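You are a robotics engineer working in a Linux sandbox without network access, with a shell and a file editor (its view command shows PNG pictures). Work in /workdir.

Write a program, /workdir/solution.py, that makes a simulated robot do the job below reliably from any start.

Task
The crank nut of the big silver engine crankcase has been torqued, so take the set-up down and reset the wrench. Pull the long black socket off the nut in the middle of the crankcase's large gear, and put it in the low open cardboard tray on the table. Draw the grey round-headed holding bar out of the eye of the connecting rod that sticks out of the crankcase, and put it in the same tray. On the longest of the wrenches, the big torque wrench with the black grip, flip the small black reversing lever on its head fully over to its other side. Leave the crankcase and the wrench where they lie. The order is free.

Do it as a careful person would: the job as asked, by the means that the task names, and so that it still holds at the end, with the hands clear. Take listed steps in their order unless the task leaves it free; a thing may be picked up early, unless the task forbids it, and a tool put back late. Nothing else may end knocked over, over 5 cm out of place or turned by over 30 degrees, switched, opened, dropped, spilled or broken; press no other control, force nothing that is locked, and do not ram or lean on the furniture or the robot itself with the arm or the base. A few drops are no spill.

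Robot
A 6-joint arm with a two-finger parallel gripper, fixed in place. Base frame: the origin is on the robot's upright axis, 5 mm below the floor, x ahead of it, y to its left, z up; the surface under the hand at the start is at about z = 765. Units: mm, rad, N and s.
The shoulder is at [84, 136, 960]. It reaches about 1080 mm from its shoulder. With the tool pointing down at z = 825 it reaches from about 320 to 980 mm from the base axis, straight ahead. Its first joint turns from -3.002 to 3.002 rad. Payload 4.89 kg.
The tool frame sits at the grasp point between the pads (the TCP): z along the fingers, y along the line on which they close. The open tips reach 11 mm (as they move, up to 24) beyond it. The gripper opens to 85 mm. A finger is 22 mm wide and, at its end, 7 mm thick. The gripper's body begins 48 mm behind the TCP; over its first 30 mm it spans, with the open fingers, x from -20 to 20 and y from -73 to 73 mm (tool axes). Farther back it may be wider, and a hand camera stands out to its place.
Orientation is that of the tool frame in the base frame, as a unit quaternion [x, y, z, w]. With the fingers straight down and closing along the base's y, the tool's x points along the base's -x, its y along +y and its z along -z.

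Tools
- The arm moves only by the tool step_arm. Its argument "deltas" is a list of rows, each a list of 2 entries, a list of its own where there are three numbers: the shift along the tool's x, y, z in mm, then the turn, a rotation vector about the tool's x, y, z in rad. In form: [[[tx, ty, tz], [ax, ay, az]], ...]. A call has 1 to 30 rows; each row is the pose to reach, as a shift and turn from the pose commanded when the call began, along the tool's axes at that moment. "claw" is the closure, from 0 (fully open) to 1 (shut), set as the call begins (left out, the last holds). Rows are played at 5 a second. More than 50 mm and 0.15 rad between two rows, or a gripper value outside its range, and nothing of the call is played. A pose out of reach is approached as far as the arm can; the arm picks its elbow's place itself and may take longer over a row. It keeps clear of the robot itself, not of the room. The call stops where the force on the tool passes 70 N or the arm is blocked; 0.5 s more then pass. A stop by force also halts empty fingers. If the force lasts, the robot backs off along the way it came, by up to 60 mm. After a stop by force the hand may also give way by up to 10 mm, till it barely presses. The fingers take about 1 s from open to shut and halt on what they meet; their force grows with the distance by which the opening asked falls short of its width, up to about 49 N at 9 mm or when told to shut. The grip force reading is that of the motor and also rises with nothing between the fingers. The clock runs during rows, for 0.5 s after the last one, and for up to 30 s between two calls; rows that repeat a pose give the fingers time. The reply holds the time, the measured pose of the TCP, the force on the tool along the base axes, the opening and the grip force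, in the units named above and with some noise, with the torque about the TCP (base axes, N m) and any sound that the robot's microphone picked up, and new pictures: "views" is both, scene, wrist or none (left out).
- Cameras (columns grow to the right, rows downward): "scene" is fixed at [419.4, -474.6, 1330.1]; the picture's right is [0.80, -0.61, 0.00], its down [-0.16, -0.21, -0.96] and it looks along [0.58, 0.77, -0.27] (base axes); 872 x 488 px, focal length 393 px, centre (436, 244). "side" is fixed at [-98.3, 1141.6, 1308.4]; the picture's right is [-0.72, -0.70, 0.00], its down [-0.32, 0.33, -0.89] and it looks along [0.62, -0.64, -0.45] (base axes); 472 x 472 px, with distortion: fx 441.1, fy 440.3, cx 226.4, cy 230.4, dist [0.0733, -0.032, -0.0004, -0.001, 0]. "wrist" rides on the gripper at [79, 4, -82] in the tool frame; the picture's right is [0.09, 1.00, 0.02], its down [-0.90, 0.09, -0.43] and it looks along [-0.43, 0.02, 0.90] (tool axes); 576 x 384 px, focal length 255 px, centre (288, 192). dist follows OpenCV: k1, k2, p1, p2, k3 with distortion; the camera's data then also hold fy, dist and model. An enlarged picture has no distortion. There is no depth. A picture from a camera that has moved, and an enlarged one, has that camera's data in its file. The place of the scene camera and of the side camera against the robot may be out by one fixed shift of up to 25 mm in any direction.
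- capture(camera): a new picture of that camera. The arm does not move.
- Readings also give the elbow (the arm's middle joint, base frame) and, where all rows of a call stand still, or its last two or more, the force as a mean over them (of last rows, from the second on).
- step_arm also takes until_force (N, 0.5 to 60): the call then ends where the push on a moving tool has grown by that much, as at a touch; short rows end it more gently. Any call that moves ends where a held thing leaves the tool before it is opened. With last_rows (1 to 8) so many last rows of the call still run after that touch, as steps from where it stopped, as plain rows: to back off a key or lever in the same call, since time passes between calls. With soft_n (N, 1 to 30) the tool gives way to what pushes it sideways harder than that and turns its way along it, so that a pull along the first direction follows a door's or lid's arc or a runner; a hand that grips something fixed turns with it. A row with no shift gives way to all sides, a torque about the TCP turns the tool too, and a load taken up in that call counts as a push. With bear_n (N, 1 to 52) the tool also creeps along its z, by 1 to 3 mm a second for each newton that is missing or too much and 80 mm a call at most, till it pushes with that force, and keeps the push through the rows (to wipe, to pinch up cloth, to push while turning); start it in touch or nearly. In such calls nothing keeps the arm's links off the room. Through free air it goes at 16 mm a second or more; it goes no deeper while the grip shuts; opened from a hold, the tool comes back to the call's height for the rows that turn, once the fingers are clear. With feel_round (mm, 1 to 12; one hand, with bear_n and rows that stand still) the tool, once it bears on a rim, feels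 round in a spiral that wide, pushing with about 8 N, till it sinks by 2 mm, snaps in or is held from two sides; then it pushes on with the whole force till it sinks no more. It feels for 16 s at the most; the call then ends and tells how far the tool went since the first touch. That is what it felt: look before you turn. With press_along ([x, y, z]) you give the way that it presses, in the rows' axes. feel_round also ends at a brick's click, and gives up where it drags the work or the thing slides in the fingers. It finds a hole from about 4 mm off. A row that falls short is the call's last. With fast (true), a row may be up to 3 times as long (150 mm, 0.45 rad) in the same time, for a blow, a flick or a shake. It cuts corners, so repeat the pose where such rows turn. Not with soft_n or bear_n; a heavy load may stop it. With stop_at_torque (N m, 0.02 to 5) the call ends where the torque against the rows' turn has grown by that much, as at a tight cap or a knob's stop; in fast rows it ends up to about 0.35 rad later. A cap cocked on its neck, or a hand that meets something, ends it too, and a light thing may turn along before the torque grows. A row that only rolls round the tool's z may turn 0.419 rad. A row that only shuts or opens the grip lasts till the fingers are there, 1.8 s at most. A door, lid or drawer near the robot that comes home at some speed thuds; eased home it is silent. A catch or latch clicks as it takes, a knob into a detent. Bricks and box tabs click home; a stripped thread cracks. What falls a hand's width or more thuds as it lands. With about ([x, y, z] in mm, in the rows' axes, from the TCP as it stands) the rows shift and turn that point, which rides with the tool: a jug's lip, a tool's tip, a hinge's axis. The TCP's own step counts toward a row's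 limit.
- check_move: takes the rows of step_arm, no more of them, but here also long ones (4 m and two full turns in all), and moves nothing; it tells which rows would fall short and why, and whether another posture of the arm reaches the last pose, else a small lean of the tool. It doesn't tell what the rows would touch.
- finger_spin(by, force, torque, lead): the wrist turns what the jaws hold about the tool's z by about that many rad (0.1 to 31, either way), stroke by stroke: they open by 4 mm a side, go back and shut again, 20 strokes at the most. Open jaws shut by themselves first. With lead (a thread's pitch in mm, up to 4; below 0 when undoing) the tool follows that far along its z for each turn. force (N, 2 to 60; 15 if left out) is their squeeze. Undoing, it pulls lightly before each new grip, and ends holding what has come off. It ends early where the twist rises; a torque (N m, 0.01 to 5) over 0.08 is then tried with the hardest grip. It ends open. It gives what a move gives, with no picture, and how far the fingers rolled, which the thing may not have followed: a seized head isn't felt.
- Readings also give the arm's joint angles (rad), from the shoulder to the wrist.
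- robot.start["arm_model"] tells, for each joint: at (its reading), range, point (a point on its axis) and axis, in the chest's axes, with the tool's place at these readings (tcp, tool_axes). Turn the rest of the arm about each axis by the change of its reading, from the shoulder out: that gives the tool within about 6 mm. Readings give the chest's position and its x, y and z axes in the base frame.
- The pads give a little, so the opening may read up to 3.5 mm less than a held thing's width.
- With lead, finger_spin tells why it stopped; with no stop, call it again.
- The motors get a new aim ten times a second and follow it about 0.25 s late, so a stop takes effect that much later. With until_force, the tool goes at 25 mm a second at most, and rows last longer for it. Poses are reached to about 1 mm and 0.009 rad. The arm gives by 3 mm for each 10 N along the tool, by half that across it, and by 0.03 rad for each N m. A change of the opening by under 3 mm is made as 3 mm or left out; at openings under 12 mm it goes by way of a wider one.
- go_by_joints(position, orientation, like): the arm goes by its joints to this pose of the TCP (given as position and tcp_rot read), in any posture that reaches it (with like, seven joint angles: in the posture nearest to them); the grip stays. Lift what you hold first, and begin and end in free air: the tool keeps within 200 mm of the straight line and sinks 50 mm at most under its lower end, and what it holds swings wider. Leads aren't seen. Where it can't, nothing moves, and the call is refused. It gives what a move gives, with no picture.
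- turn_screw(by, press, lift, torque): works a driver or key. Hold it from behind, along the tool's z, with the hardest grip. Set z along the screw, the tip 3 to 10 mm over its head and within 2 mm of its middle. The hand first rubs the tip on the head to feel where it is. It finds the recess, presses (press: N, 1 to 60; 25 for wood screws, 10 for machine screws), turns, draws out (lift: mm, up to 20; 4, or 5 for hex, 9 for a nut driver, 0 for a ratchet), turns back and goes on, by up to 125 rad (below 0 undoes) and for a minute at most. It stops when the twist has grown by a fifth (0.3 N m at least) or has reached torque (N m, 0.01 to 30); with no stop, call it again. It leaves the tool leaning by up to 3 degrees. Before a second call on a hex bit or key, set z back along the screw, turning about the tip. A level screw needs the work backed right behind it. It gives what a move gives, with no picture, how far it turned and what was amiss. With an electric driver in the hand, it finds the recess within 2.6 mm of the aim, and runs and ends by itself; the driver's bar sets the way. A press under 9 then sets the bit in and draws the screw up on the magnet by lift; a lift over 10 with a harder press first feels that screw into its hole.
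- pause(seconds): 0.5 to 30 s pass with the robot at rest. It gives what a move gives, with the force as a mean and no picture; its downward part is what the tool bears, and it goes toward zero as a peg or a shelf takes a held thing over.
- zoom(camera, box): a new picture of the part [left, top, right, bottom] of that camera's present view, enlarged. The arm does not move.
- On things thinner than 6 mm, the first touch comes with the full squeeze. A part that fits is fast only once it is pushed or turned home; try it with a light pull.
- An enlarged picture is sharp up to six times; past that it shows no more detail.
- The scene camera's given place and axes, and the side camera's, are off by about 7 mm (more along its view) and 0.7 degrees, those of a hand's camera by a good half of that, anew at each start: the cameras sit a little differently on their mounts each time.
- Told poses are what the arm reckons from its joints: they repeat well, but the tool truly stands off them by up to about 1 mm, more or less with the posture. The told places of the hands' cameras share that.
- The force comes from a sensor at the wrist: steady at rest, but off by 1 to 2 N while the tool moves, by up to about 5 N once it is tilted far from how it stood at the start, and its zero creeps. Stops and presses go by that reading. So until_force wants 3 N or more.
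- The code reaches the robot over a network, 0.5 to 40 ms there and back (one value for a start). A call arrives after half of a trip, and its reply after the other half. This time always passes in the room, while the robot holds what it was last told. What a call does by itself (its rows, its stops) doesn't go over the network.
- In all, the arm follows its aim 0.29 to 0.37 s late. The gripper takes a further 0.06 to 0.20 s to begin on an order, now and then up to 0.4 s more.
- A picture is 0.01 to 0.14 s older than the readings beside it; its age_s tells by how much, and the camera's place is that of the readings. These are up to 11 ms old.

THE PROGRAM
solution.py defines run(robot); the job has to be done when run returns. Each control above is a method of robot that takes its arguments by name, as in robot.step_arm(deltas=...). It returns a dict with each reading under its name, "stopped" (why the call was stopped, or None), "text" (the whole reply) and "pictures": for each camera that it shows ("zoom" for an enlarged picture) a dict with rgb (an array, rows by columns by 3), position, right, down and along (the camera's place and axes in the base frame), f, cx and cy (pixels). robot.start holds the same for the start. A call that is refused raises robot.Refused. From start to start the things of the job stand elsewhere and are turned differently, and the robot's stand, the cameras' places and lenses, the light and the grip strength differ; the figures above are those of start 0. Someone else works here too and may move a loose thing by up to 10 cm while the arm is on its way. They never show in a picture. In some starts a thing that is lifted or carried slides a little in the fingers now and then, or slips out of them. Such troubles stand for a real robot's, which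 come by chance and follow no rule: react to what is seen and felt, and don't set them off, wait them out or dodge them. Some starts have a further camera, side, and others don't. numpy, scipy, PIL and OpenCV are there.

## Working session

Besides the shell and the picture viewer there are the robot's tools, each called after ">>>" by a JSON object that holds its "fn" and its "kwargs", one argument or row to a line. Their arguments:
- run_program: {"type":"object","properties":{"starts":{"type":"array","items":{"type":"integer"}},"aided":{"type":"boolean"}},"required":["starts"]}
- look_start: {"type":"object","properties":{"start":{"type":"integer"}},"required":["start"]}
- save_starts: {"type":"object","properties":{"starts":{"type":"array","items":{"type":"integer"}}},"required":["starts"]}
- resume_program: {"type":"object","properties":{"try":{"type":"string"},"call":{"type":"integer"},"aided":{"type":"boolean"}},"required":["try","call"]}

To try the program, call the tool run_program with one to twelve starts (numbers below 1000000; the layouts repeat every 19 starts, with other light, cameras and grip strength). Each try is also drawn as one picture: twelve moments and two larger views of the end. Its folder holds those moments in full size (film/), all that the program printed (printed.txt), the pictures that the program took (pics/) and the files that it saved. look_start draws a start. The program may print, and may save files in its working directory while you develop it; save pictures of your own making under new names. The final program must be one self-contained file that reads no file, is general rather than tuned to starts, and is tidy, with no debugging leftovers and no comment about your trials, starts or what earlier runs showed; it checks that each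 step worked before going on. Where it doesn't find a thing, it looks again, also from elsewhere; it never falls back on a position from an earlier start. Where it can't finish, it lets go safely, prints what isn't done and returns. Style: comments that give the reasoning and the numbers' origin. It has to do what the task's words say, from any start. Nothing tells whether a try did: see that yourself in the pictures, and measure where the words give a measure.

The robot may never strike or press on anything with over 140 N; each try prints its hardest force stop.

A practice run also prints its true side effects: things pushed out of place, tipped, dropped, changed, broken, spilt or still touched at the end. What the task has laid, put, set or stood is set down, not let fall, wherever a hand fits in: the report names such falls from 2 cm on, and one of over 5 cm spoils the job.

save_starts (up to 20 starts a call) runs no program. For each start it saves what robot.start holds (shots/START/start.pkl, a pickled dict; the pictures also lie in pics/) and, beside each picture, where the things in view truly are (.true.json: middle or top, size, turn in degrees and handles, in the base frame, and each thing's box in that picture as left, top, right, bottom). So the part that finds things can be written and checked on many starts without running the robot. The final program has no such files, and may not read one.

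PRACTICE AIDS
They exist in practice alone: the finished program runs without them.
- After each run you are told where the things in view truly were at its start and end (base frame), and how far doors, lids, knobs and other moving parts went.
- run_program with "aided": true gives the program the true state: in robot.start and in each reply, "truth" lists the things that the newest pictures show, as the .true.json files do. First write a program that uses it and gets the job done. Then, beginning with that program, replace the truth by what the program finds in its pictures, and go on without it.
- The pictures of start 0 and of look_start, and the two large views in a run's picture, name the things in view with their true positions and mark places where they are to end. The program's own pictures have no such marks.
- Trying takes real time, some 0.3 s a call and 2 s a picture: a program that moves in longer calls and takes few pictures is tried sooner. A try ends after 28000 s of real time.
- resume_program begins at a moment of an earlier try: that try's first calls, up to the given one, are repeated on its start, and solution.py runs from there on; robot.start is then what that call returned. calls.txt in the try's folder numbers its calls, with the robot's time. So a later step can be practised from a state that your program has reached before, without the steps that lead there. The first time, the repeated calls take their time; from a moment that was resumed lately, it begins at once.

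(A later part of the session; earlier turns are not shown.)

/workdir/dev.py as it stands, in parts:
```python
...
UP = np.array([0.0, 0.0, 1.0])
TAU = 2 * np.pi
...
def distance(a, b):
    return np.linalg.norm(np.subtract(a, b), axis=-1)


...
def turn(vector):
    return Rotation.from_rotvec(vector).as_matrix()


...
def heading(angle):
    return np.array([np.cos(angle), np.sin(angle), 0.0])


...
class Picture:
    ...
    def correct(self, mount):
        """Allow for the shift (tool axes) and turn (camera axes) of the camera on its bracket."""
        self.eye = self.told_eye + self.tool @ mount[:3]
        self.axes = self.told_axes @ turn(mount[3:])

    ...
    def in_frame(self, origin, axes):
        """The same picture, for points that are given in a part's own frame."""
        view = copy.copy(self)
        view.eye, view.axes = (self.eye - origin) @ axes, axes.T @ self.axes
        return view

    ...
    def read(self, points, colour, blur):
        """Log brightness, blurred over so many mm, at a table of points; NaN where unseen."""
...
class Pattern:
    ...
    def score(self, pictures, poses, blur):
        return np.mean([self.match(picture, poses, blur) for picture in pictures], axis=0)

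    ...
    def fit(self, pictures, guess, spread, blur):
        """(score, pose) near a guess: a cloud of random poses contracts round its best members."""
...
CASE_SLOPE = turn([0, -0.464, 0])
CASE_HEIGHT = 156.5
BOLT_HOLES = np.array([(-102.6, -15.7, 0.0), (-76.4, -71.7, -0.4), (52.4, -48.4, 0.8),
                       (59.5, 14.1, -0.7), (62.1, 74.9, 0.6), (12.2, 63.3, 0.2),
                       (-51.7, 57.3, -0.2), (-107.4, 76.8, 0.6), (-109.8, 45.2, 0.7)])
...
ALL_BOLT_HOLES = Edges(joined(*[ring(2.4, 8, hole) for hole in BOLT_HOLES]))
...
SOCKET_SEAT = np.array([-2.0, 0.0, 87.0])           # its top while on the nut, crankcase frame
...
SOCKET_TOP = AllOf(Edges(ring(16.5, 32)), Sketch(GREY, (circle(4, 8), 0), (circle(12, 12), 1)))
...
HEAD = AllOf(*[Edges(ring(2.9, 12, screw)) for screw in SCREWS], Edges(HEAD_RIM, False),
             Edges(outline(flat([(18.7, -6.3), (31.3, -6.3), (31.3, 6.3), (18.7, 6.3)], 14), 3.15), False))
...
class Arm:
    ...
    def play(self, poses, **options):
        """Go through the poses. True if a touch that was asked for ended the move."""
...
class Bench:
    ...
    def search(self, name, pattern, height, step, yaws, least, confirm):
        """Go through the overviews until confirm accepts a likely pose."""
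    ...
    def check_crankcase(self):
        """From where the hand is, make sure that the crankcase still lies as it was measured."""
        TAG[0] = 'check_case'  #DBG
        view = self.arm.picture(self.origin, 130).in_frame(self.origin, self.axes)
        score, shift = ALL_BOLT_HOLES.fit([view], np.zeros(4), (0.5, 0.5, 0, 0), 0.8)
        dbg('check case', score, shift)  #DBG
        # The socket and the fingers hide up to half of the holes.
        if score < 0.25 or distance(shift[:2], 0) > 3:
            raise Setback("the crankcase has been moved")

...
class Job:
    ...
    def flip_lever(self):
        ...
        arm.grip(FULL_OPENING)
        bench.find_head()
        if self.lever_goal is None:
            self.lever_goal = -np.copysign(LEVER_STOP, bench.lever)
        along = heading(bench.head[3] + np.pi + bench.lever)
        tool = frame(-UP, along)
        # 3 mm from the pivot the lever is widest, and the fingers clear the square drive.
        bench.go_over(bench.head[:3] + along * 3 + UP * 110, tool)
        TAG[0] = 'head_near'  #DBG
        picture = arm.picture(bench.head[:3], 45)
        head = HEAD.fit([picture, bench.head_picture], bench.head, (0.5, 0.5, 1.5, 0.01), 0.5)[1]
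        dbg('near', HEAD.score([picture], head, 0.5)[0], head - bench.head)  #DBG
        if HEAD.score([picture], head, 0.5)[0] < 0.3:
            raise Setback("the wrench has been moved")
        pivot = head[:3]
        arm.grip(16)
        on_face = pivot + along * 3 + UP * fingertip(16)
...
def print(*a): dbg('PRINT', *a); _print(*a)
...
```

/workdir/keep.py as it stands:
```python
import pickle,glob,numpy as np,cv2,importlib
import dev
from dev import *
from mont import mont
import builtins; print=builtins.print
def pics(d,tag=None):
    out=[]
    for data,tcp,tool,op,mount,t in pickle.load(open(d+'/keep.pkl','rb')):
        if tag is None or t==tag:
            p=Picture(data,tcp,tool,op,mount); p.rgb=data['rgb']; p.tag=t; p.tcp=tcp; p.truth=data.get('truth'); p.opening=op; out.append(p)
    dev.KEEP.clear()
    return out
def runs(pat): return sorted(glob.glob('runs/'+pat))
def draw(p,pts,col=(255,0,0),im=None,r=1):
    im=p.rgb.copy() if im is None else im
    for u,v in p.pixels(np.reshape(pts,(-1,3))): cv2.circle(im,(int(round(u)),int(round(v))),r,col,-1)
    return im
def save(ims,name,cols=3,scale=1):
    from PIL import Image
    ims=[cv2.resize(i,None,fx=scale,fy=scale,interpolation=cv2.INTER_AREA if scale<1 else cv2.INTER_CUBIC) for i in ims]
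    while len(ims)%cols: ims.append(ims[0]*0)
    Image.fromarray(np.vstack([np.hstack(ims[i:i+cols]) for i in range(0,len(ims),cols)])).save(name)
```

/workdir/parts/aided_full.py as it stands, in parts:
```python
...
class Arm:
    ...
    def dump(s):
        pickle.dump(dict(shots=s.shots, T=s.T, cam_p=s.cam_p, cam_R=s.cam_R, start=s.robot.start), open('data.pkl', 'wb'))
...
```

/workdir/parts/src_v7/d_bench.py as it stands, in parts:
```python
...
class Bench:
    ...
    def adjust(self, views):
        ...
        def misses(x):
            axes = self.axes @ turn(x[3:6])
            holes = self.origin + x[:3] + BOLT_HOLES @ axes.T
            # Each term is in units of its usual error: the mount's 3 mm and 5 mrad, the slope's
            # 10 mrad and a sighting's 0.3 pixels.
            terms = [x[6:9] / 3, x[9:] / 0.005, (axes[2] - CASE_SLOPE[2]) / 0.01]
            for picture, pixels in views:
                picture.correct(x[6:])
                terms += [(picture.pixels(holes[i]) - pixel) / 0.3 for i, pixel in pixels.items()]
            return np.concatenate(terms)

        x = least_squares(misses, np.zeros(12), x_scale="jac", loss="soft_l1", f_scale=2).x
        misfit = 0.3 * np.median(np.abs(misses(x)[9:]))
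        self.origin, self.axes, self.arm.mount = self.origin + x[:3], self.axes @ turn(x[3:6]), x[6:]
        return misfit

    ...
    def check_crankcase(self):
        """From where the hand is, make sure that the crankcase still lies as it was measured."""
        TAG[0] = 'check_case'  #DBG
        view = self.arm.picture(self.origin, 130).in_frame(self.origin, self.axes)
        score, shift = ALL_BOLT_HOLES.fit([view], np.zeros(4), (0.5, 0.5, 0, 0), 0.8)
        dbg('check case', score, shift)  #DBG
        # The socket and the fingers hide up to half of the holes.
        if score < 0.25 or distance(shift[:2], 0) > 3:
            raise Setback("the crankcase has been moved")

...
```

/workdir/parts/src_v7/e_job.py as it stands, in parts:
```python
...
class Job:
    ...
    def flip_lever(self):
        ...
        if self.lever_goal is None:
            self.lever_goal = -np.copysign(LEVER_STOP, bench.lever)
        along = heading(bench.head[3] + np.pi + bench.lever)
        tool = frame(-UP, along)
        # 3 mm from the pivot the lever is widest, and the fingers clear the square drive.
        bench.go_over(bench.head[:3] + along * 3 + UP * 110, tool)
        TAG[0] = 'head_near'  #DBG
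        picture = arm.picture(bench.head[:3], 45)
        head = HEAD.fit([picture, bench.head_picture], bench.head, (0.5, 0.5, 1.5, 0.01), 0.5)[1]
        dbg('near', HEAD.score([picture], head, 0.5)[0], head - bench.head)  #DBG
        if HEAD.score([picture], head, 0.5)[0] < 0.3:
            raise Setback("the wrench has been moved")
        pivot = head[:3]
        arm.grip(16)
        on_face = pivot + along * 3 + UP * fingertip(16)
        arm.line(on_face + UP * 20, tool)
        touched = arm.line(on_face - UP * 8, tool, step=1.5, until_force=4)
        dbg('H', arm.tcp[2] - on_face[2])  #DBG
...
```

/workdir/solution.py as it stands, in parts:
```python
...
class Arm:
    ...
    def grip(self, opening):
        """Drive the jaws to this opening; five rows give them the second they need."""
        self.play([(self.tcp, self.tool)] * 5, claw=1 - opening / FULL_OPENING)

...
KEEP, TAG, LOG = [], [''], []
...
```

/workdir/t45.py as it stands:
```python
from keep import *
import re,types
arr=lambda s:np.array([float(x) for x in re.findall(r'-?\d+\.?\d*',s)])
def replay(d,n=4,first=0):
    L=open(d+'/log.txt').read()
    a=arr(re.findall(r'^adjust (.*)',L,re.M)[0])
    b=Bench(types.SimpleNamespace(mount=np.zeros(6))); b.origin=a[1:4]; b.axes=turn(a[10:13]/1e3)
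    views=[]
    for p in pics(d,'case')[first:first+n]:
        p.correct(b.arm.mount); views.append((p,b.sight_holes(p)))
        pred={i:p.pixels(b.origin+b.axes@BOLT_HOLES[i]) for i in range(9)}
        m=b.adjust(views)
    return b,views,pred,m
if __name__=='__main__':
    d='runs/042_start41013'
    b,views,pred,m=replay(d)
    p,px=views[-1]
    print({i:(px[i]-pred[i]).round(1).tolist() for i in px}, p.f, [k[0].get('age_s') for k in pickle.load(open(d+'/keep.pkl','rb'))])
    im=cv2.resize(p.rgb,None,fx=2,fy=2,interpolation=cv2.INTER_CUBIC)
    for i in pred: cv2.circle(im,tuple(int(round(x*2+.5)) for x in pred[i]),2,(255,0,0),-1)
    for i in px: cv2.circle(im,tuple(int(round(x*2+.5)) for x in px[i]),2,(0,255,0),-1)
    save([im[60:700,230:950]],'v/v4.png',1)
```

View /workdir/v/v4.png

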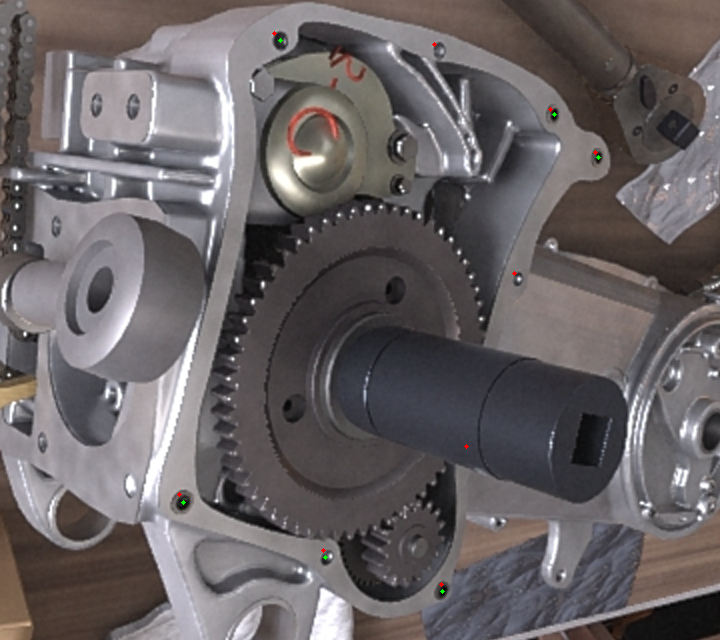

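```bash
cd /workdir; cat > t46.py <<'E'
from t45 import *
from multiprocessing import Pool
def adjust(self,views,sh,rot,loss):
    n=len(views)
    def misses(x):
        axes=self.axes@turn(x[3:6]); holes=self.origin+x[:3]+BOLT_HOLES@axes.T
        terms=[x[6:9]/3,x[9:12]/rot,(axes[2]-CASE_SLOPE[2])/0.01,x[12:]/sh]
        for (picture,pixels),off in zip(views,x[12:].reshape(-1,3)):
            picture.correct(x[6:12]); terms+=[(picture.pixels(holes[i]+off)-pixel)/0.3 for i,pixel in pixels.items()]
        return np.concatenate(terms)
    x=least_squares(misses,np.zeros(12+3*n),x_scale='jac',loss=loss,f_scale=2).x
    return self.origin+x[:3],self.axes@turn(x[3:6]),x[6:12],0.3*np.median(np.abs(misses(x)[9+3*n:]))
V=[(1e-3,.005,'soft_l1'),(.3,.005,'soft_l1'),(.5,.005,'soft_l1'),(.7,.005,'soft_l1'),(1,.005,'soft_l1'),(.7,.003,'soft_l1')]
def one(d):
    try: b,views,_,_=replay(d)
    except Exception as e: return None
    if len(views[0][1])<5: return None
    m=re.search(r'TRUE deep socket (\[.*\]) (\S+)',open(d+'/log.txt').read())
    chk=[p for p in pics(d,'check_case') if p.f>0 and p.opening>80][:1]+[p for p in pics(d,'check_case') if 44<p.opening][1:2]
    if len(chk)<2: return None
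    out=[]
    for v in V:
        o,G,mount,mis=adjust(b,views,*v)
        top=SOCKET_TOP.fit([p.in_frame(o,G) for p,_ in views],np.r_[SOCKET_SEAT,0],(3,3,6,0),.7)
        err=(o+G@(top[1][:3]-UP*39)-arr(m[1]))@G if m else np.full(3,np.nan)
        row=[*err,mount[5]*1e3,mis,top[0]]
        for p in chk:
            p.correct(mount); s,q=ALL_BOLT_HOLES.fit([p.in_frame(o,G)],np.zeros(4),(1.5,1.5,0,.01),.8); row+=[s,distance(q[:2],0),q[3]*1e3]
        out.append(row)
    return out
if __name__=='__main__':
    ds=sum([runs(r+'_start*') for r in ('042','008','010','012','021','024','025','037','039')],[])
    R=np.array([r for r in Pool(2).map(one,ds) if r]); pickle.dump(R,open('t46.pkl','wb'))
    print(len(R),np.isfinite(R[:,0,0]).sum(),'ex ey ez roll misfit top | s shift yaw | s shift yaw')
    for k,v in enumerate(V):
        print(v); print('  41013',R[0,k]); print('  mean ',np.nanmean(R[:,k],0)); print('  sd   ',np.nanstd(R[:,k],0)); print('  max  ',np.nanmax(np.abs(R[:,k]),0))
E
time OMP_NUM_THREADS=1 python t46.py
```

```text
46 10 ex ey ez roll misfit top | s shift yaw | s shift yaw
(0.001, 0.005, 'soft_l1')
  41013 [-0.23 -0.42 -1.49 19.25  0.22  0.54  0.57  2.58 -0.58  0.73  4.43 -2.29]
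  mean  [-0.99  0.65 -1.55  1.93  0.14  0.59  0.58  0.85  0.08  0.72  1.62 -0.07]
  sd    [0.91 0.86 0.35 5.46 0.02 0.03 0.11 0.43 0.84 0.05 0.54 1.18]
  max   [ 2.24  2.31  2.27 19.25  0.22  0.66  0.81  2.58  1.98  0.79  4.43  3.79]
(0.3, 0.005, 'soft_l1')
  41013 [-0.34 -0.   -2.24  1.08  0.11  0.58  0.6   0.59  1.79  0.75  2.12 -1.97]
  mean  [-1.08  0.66 -1.72 -0.44  0.1   0.59  0.58  0.75  0.15  0.72  1.47 -0.28]
  sd    [0.95 0.87 0.54 2.01 0.01 0.03 0.11 0.3  0.8  0.05 0.27 0.99]
  max   [2.32 2.39 2.54 4.49 0.13 0.66 0.81 1.36 1.79 0.8  2.12 3.92]
(0.5, 0.005, 'soft_l1')
  41013 [-0.48 -0.17 -2.03  0.47  0.11  0.58  0.6   0.46  1.88  0.74  1.98 -1.96]
  mean  [-1.09  0.65 -1.71 -0.56  0.1   0.59  0.58  0.71  0.16  0.72  1.46 -0.29]
  sd    [0.96 0.85 0.51 2.   0.01 0.03 0.11 0.31 0.85 0.05 0.26 0.96]
  max   [2.35 2.34 2.59 4.72 0.13 0.66 0.81 1.39 1.88 0.81 2.04 3.88]
(0.7, 0.005, 'soft_l1')
  41013 [-0.52 -0.2  -2.23  0.23  0.11  0.58  0.6   0.38  1.72  0.74  1.9  -1.44]
  mean  [-1.07  0.65 -1.77 -0.6   0.1   0.59  0.58  0.68  0.14  0.73  1.43 -0.32]
  sd    [0.96 0.88 0.57 2.   0.01 0.03 0.11 0.34 0.84 0.05 0.25 0.92]
  max   [2.39 2.3  2.79 4.8  0.12 0.66 0.81 1.47 1.73 0.81 1.97 3.54]
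(1, 0.005, 'soft_l1')
  41013 [-0.62 -0.27 -2.28  0.08  0.1   0.58  0.59  0.36  1.71  0.74  1.82 -1.85]
  mean  [-1.08  0.64 -1.79 -0.62  0.09  0.59  0.58  0.71  0.14  0.73  1.4  -0.32]
  sd    [1.   0.87 0.64 2.   0.01 0.03 0.12 0.4  0.83 0.05 0.24 0.99]
  max   [2.51 2.22 2.93 4.83 0.12 0.66 0.81 1.67 1.91 0.81 1.88 3.91]
(0.7, 0.003, 'soft_l1')
  41013 [-0.54 -0.18 -2.22  0.14  0.11  0.58  0.6   0.36  1.51  0.74  1.91 -1.94]
  mean  [-1.08  0.64 -1.77 -0.31  0.1   0.59  0.58  0.71  0.22  0.72  1.46 -0.23]
  sd    [0.95 0.88 0.55 1.12 0.01 0.03 0.11 0.36 0.92 0.05 0.25 1.12]
  max   [2.38 2.27 2.74 2.96 0.13 0.66 0.81 1.46 2.27 0.81 1.92 3.97]
real	1m52.191s
user	3m8.380s
sys	0m13.924s
```

```bash
cd /workdir && python - <<'E'
def sub(p,old,new):
    s=open(p).read(); assert s.count(old)==1,old; open(p,'w').write(s.replace(old,new))
p='src/d_bench.py'
sub(p,"""            # Each term is in units of its usual error: the mount's 3 mm and 5 mrad, the slope's
            # 10 mrad and a sighting's 0.3 pixels.
            terms = [x[6:9] / 3, x[9:] / 0.005, (axes[2] - CASE_SLOPE[2]) / 0.01]
            for picture, pixels in views:
                picture.correct(x[6:])
                terms += [(picture.pixels(holes[i]) - pixel) / 0.3 for i, pixel in pixels.items()]
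            return np.concatenate(terms)

        x = least_squares(misses, np.zeros(12), x_scale="jac", loss="soft_l1", f_scale=2).x
        misfit = 0.3 * np.median(np.abs(misses(x)[9:]))
        self.origin, self.axes, self.arm.mount = self.origin + x[:3], self.axes @ turn(x[3:6]), x[6:]
""","""            # Each term is in units of its usual error: the mount's 3 mm and 5 mrad, the 0.5 mm by which
            # the hand stands off its told place in each view, the slope's 10 mrad and a sighting's 0.3 pixels.
            terms = [x[6:9] / 3, x[9:12] / 0.005, x[12:] / 0.5, (axes[2] - CASE_SLOPE[2]) / 0.01]
            for (picture, pixels), off in zip(views, x[12:].reshape(-1, 3)):
                picture.correct(x[6:12])
                terms += [(picture.pixels(holes[i] - off) - pixel) / 0.3 for i, pixel in pixels.items()]
            return np.concatenate(terms)

        x = least_squares(misses, np.zeros(12 + 3 * len(views)), x_scale="jac", loss="soft_l1", f_scale=2).x
        misfit = 0.3 * np.median(np.abs(misses(x)[9 + 3 * len(views):]))
        self.origin, self.axes, self.arm.mount = self.origin + x[:3], self.axes @ turn(x[3:6]), x[6:12]
""")
sub(p,"np.zeros(4), (0.5, 0.5, 0, 0), 0.8)","np.zeros(4), (1.5, 1.5, 0, 0), 0.8)")
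sub(p,"""        # The socket and the fingers hide up to half of the holes.
        if score < 0.25 or distance(shift[:2], 0) > 3:""","""        # The socket and the fingers hide up to half of the holes. 5 mm is half of the open jaws' play.
        if score < 0.25 or distance(shift[:2], 0) > 5:""")
E
./build.sh dev
cat > t47.py <<'E'
from t45 import *
from multiprocessing import Pool
def one(d):
    try: b,views,_,m=replay(d)
    except Exception as e: return None
    chk=pics(d,'check_case'); near=pics(d,'head_near'); heads=pics(d,'head')
    if len(views[0][1])<5 or len(chk)!=2 or len(heads)!=2: return None
    rng=np.random.default_rng(len(d)+int(d[-3:])); passed=0; ok=0
    for p in chk:
        p.correct(b.arm.mount); b.arm.picture=lambda *a:p; o=b.origin
        for r in (0,9,12,16,25,40,70):
            b.origin=o+heading(rng.uniform(0,TAU))*r
            try: b.check_crankcase(); passed+=r>0; ok+=r==0
            except Setback: pass
        b.origin=o
    h=arr(re.findall(r'^head [\d.]+ (.*)',open(d+'/log.txt').read(),re.M)[0])
    for p in (near[0],heads[0]): p.correct(b.arm.mount)
    h[2]=b.origin[2]-CASE_HEIGHT+24
    h=HEAD.fit([heads[0]],h,(1,1,0,.03),.5)[1]
    alone=HEAD.fit([near[0]],h,(1.2,1.2,0,.02),.5)
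    joint=HEAD.fit([near[0],heads[0]],h,(.5,.5,1.5,.01),.5)[1]
    return [m,ok,passed,alone[0],*((alone[1]-h)[:3]@turn(UP*h[3]))[:2],HEAD.score([near[0]],joint,.5)[0],*((joint-h)[:3]@turn(UP*h[3]))]
if __name__=='__main__':
    ds=sum([runs(r+'_start*') for r in ('010','012','021','024','025','039')],[])
    R=np.array([r for r in Pool(2).map(one,ds) if r])
    print(len(R),'misfit ok missed | alone dx dy | near-score joint dx dy dz')
    for f in (np.min,np.mean,np.max,np.std): print(f.__name__,f(R,axis=0))
E
time OMP_NUM_THREADS=1 python t47.py
```

```text
1238 solution.py
39 misfit ok missed | alone dx dy | near-score joint dx dy dz
min [ 0.07  2.    0.    0.59 -0.95 -0.94  0.52 -0.12 -0.4  -1.89]
mean [ 0.1   2.    0.    0.73 -0.14 -0.08  0.72  0.03 -0.07 -0.35]
max [0.13 2.   0.   0.82 0.93 0.91 0.82 0.24 0.2  1.07]
std [0.01 0.   0.   0.06 0.39 0.33 0.07 0.07 0.15 0.65]
real	1m22.864s
user	2m17.361s
sys	0m11.333s
```

```bash
cd /workdir && cat > t48.py <<'E'
from t45 import *
from multiprocessing import Pool
def one(d):
    near=pics(d,'head_near')[0]; far=pics(d,'head')[0]
    h=arr(re.findall(r'^head [\d.]+ (.*)',open(d+'/log.txt').read(),re.M)[0]); h=HEAD.fit([far],h,(.3,.3,0,.01),.5)[1]
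    ref=HEAD.fit([near,far],h,(.5,.5,1.5,.01),.5)[1]
    rng=np.random.default_rng(int(d[-3:])); eye=near.eye; out=[]
    for r in (0,1,2,3,15):
        off=heading(rng.uniform(0,TAU))*r; near.eye=eye+off; row=[]
        for ps,sp in (([near,far],.5),([near,near,far],1.2)):
            j=HEAD.fit(ps,h,(sp,sp,1.5,.01),.5)[1]; row+=[HEAD.score([near],j,.5)[0],distance(j[:2],(ref[:3]+off)[:2]),abs(j[2]-ref[2])]
        out.append(row)
    return out
if __name__=='__main__':
    R=np.array(Pool(2).map(one,runs('024_start*')+runs('025_start*')))
    for k,r in enumerate((0,1,2,3,15)): print(r,'pass',(R[:,k,[0,3]]>.3).sum(0),'mean',R[:,k].mean(0),'max',R[:,k].max(0))
E
time OMP_NUM_THREADS=1 python t48.py
```

```text
0 pass [24 24] mean [0.71 0.   0.   0.72 0.09 0.1 ] max [0.82 0.   0.   0.83 0.57 0.48]
1 pass [24 24] mean [0.65 0.73 1.24 0.69 0.67 1.24] max [0.77 1.05 2.82 0.82 1.13 2.87]
2 pass [17 24] mean [0.47 1.86 2.5  0.67 1.34 2.44] max [0.76 2.53 4.   0.83 1.96 4.24]
3 pass [12 24] mean [0.37 2.89 4.32 0.65 1.85 3.49] max [0.74 3.37 6.73 0.83 2.94 6.64]
15 pass [0 0] mean [ 0.06 15.04  3.37  0.07 15.06  3.59] max [ 0.18 15.32  9.94  0.18 15.41  9.68]
real	0m10.668s
user	0m19.789s
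sys	0m0.328s
```

```bash
cd /workdir && python - <<'E'
def sub(p,old,new):
    s=open(p).read(); assert s.count(old)==1,old; open(p,'w').write(s.replace(old,new))
sub('src/e_job.py',"""        head = HEAD.fit([picture, bench.head_picture], bench.head, (0.5, 0.5, 1.5, 0.01), 0.5)[1]
""","""        # The near view counts double, since the arm's own error is there the same as in the grip.
        head = HEAD.fit([picture, picture, bench.head_picture], bench.head, (1.2, 1.2, 1.5, 0.01), 0.5)[1]
""")
E
cp -r src parts/src_v8 && ./build.sh final && cp solution.py parts/final_v4.py && awk 'length>120' solution.py | wc -l; grep -c "dbg\|TAG\|KEEP\|open(" solution.py
```

```text
1180 solution.py
0
0
```

>>> {"fn": "run_program", "kwargs": {
  "starts": [41013,40003]
}}

```text
start 41013: the program ran to its end; ended at 187 s after 90 calls; force stops 0; side effects: none; picture: runs/043_start41013/film.png
truly, at the start (base frame, mm): deep socket middle [849.0, 193.0, 961.0], turned -112.0 degrees; card tray top [634.0, 715.0, 764.0], turned 1.0 degrees; crank holding bar middle [840.0, 89.0, 899.0], turned -115.0 degrees; large torque wrench reversing lever middle [833.0, 395.0, 787.0], turned to -0.0 degrees (shut 0.0, open 50.0); large torque wrench setting grip middle [650.0, 82.0, 779.0], turned to 0.0 degrees (shut 0.0, open 270.0); measuring jug middle [495.0, 438.0, 833.0], turned 60.0 degrees; large starter gear middle [869.0, 181.0, 916.0], turned to 0.0 degrees (shut 0.0, open 360.0); connecting rod middle [854.0, 120.0, 877.0], turned to -12.3 degrees (shut 0.0, open 360.0); cam chain middle [808.0, 94.0, 808.0], turned to -3.1 degrees (shut -100.0, open 100.0); crankshaft middle [887.0, 172.0, 876.0], turned to -0.2 degrees (shut 0.0, open 360.0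); cam chain middle [829.0, 90.0, 818.0], turned to -5.5 degrees (shut -100.0, open 100.0); small idler gear middle [930.0, 201.0, 937.0], turned to -0.0 degrees (shut 0.0, open 360.0); cam chain middle [853.0, 86.0, 830.0], turned to 1.4 degrees (shut -100.0, open 100.0); large torque wrench middle [774.0, 290.0, 775.0], turned -121.0 degrees; cam chain middle [879.0, 82.0, 842.0], turned to -1.5 degrees (shut -100.0, open 100.0)
truly, at the end (base frame, mm): deep socket middle [681.0, 747.0, 803.0], turned -27.0 degrees; card tray top [634.0, 715.0, 764.0], turned 1.0 degrees; crank holding bar middle [593.0, 712.0, 779.0], turned 1.0 degrees; large torque wrench reversing lever middle [838.0, 392.0, 787.0], turned to 50.0 degrees (shut 0.0, open 50.0); large torque wrench square drive middle [852.0, 420.0, 791.0], turned to 0.0 degrees (shut 0.0, open 360.0); crank nut middle [863.0, 185.0, 930.0], turned -112.0 degrees; small idler gear middle [930.0, 201.0, 937.0], turned to -0.0 degrees (shut 0.0, open 360.0); large starter gear middle [869.0, 181.0, 916.0], turned to 0.0 degrees (shut 0.0, open 360.0); engine crankcase middle [945.0, 311.0, 853.0], turned -112.0 degrees; small torque wrench setting grip middle [747.0, 470.0, 777.0], turned to 0.0 degrees (shut 0.0, open 270.0); bubble wrap middle [892.0, 469.0, 763.0]; small torque wrench middle [886.0, 528.0, 777.0], turned -157.0 degrees; large torque wrench middle [774.0, 291.0, 775.0], turned -121.0 degrees; can lid middle [913.0, 721.0, 943.0], turned -19.0 degrees; taper punch middle [852.0, 545.0, 767.0], turned 112.0 degrees; crankshaft middle [887.0, 172.0, 876.0], turned to -0.2 degrees (shut 0.0, open 360.0)
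truly, parts that move: large torque wrench reversing lever turns from 0 (shut) to 50 (open) degrees: -0 at the start, -0 to 50 on the way, 50 at the end; large torque wrench setting grip turns from 0 (shut) to 270 (open) degrees: 0 at the start, 0 to 0 on the way, 0 at the end; large starter gear turns from 0 (shut) to 360 (open) degrees: 0 at the start, 0 to 0 on the way, 0 at the end; connecting rod turns from 0 (shut) to 360 (open) degrees: -12.3 at the start, -12.3 to -12.1 on the way, -12.3 at the end; cam chain turns from -100 (shut) to 100 (open) degrees: -3.1 at the start, -3.1 to -3.1 on the way, -3.1 at the end; crankshaft turns from 0 (shut) to 360 (open) degrees: -0.2 at the start, -0.2 to -0.2 on the way, -0.2 at the end; cam chain turns from -100 (shut) to 100 (open) degrees: -5.5 at the start, -5.6 to -5.5 on the way, -5.6 at the end; small idler gear turns from 0 (shut) to 360 (open) degrees: -0 at the start, -0 to -0 on the way, -0 at the end
Done: socket and bar are in the tray, and the lever is over.

start 40003: the program ran to its end; ended at 186 s after 96 calls; force stops 0; side effects: none; picture: runs/043_start40003/film.png
truly, at the start (base frame, mm): deep socket middle [435.0, 720.0, 952.0], turned -63.0 degrees; card tray top [37.0, 630.0, 756.0], turned -24.0 degrees; crank holding bar middle [508.0, 646.0, 890.0], turned -66.0 degrees; large torque wrench reversing lever middle [272.0, 840.0, 778.0], turned to -0.0 degrees (shut 0.0, open 50.0)
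truly, at the end (base frame, mm): deep socket middle [87.0, 640.0, 795.0], turned -49.0 degrees; card tray top [37.0, 631.0, 756.0], turned -25.0 degrees; crank holding bar middle [-1.0, 651.0, 770.0], turned -24.0 degrees; large torque wrench reversing lever middle [278.0, 842.0, 778.0], turned to 50.0 degrees (shut 0.0, open 50.0); large torque wrench square drive middle [264.0, 870.0, 783.0], turned to 0.0 degrees (shut 0.0, open 360.0); crank nut middle [450.0, 726.0, 922.0], turned -63.0 degrees; small idler gear middle [482.0, 787.0, 928.0], turned to -0.0 degrees (shut 0.0, open 360.0); small torque wrench setting grip middle [159.0, 824.0, 769.0], turned to 0.0 degrees (shut 0.0, open 270.0); large starter gear middle [457.0, 728.0, 908.0], turned to 0.0 degrees (shut 0.0, open 360.0); engine crankcase middle [409.0, 871.0, 845.0], turned -62.0 degrees; bubble wrap middle [254.0, 934.0, 755.0]; small torque wrench middle [206.0, 968.0, 769.0], turned -108.0 degrees; taper punch middle [170.0, 953.0, 758.0], turned 162.0 degrees; large torque wrench middle [316.0, 728.0, 766.0], turned -70.0 degrees; can lid middle [77.0, 1114.0, 934.0], turned 30.0 degrees; small torque wrench reversing lever middle [230.0, 1005.0, 771.0], turned to 0.0 degrees (shut 0.0, open 50.0)
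truly, parts that move: large torque wrench reversing lever turns from 0 (shut) to 50 (open) degrees: -0 at the start, -0 to 50 on the way, 50 at the end; large starter gear turns from 0 (shut) to 360 (open) degrees: 0 at the start, 0 to 0 on the way, 0 at the end; small idler gear turns from 0 (shut) to 360 (open) degrees: -0 at the start, -0 to -0 on the way, -0 at the end; crankshaft turns from 0 (shut) to 360 (open) degrees: -0.2 at the start, -0.2 to -0.2 on the way, -0.2 at the end; connecting rod turns from 0 (shut) to 360 (open) degrees: -12.3 at the start, -12.3 to -12.3 on the way, -12.3 at the end; cam chain turns from -100 (shut) to 100 (open) degrees: -1.5 at the start, -1.5 to -1.5 on the way, -1.5 at the end; cam chain turns from -100 (shut) to 100 (open) degrees: 1.4 at the start, 1.4 to 1.4 on the way, 1.4 at the end; chain tensioner guide turns from 0 (shut) to 12 (open) degrees: -0 at the start, -0 to -0 on the way, -0 at the end
Done: socket and bar are in the tray, and the lever is over.
```

```bash
cd /workdir; cmp solution.py parts/final_v4.py && echo same
```

```text
same
```

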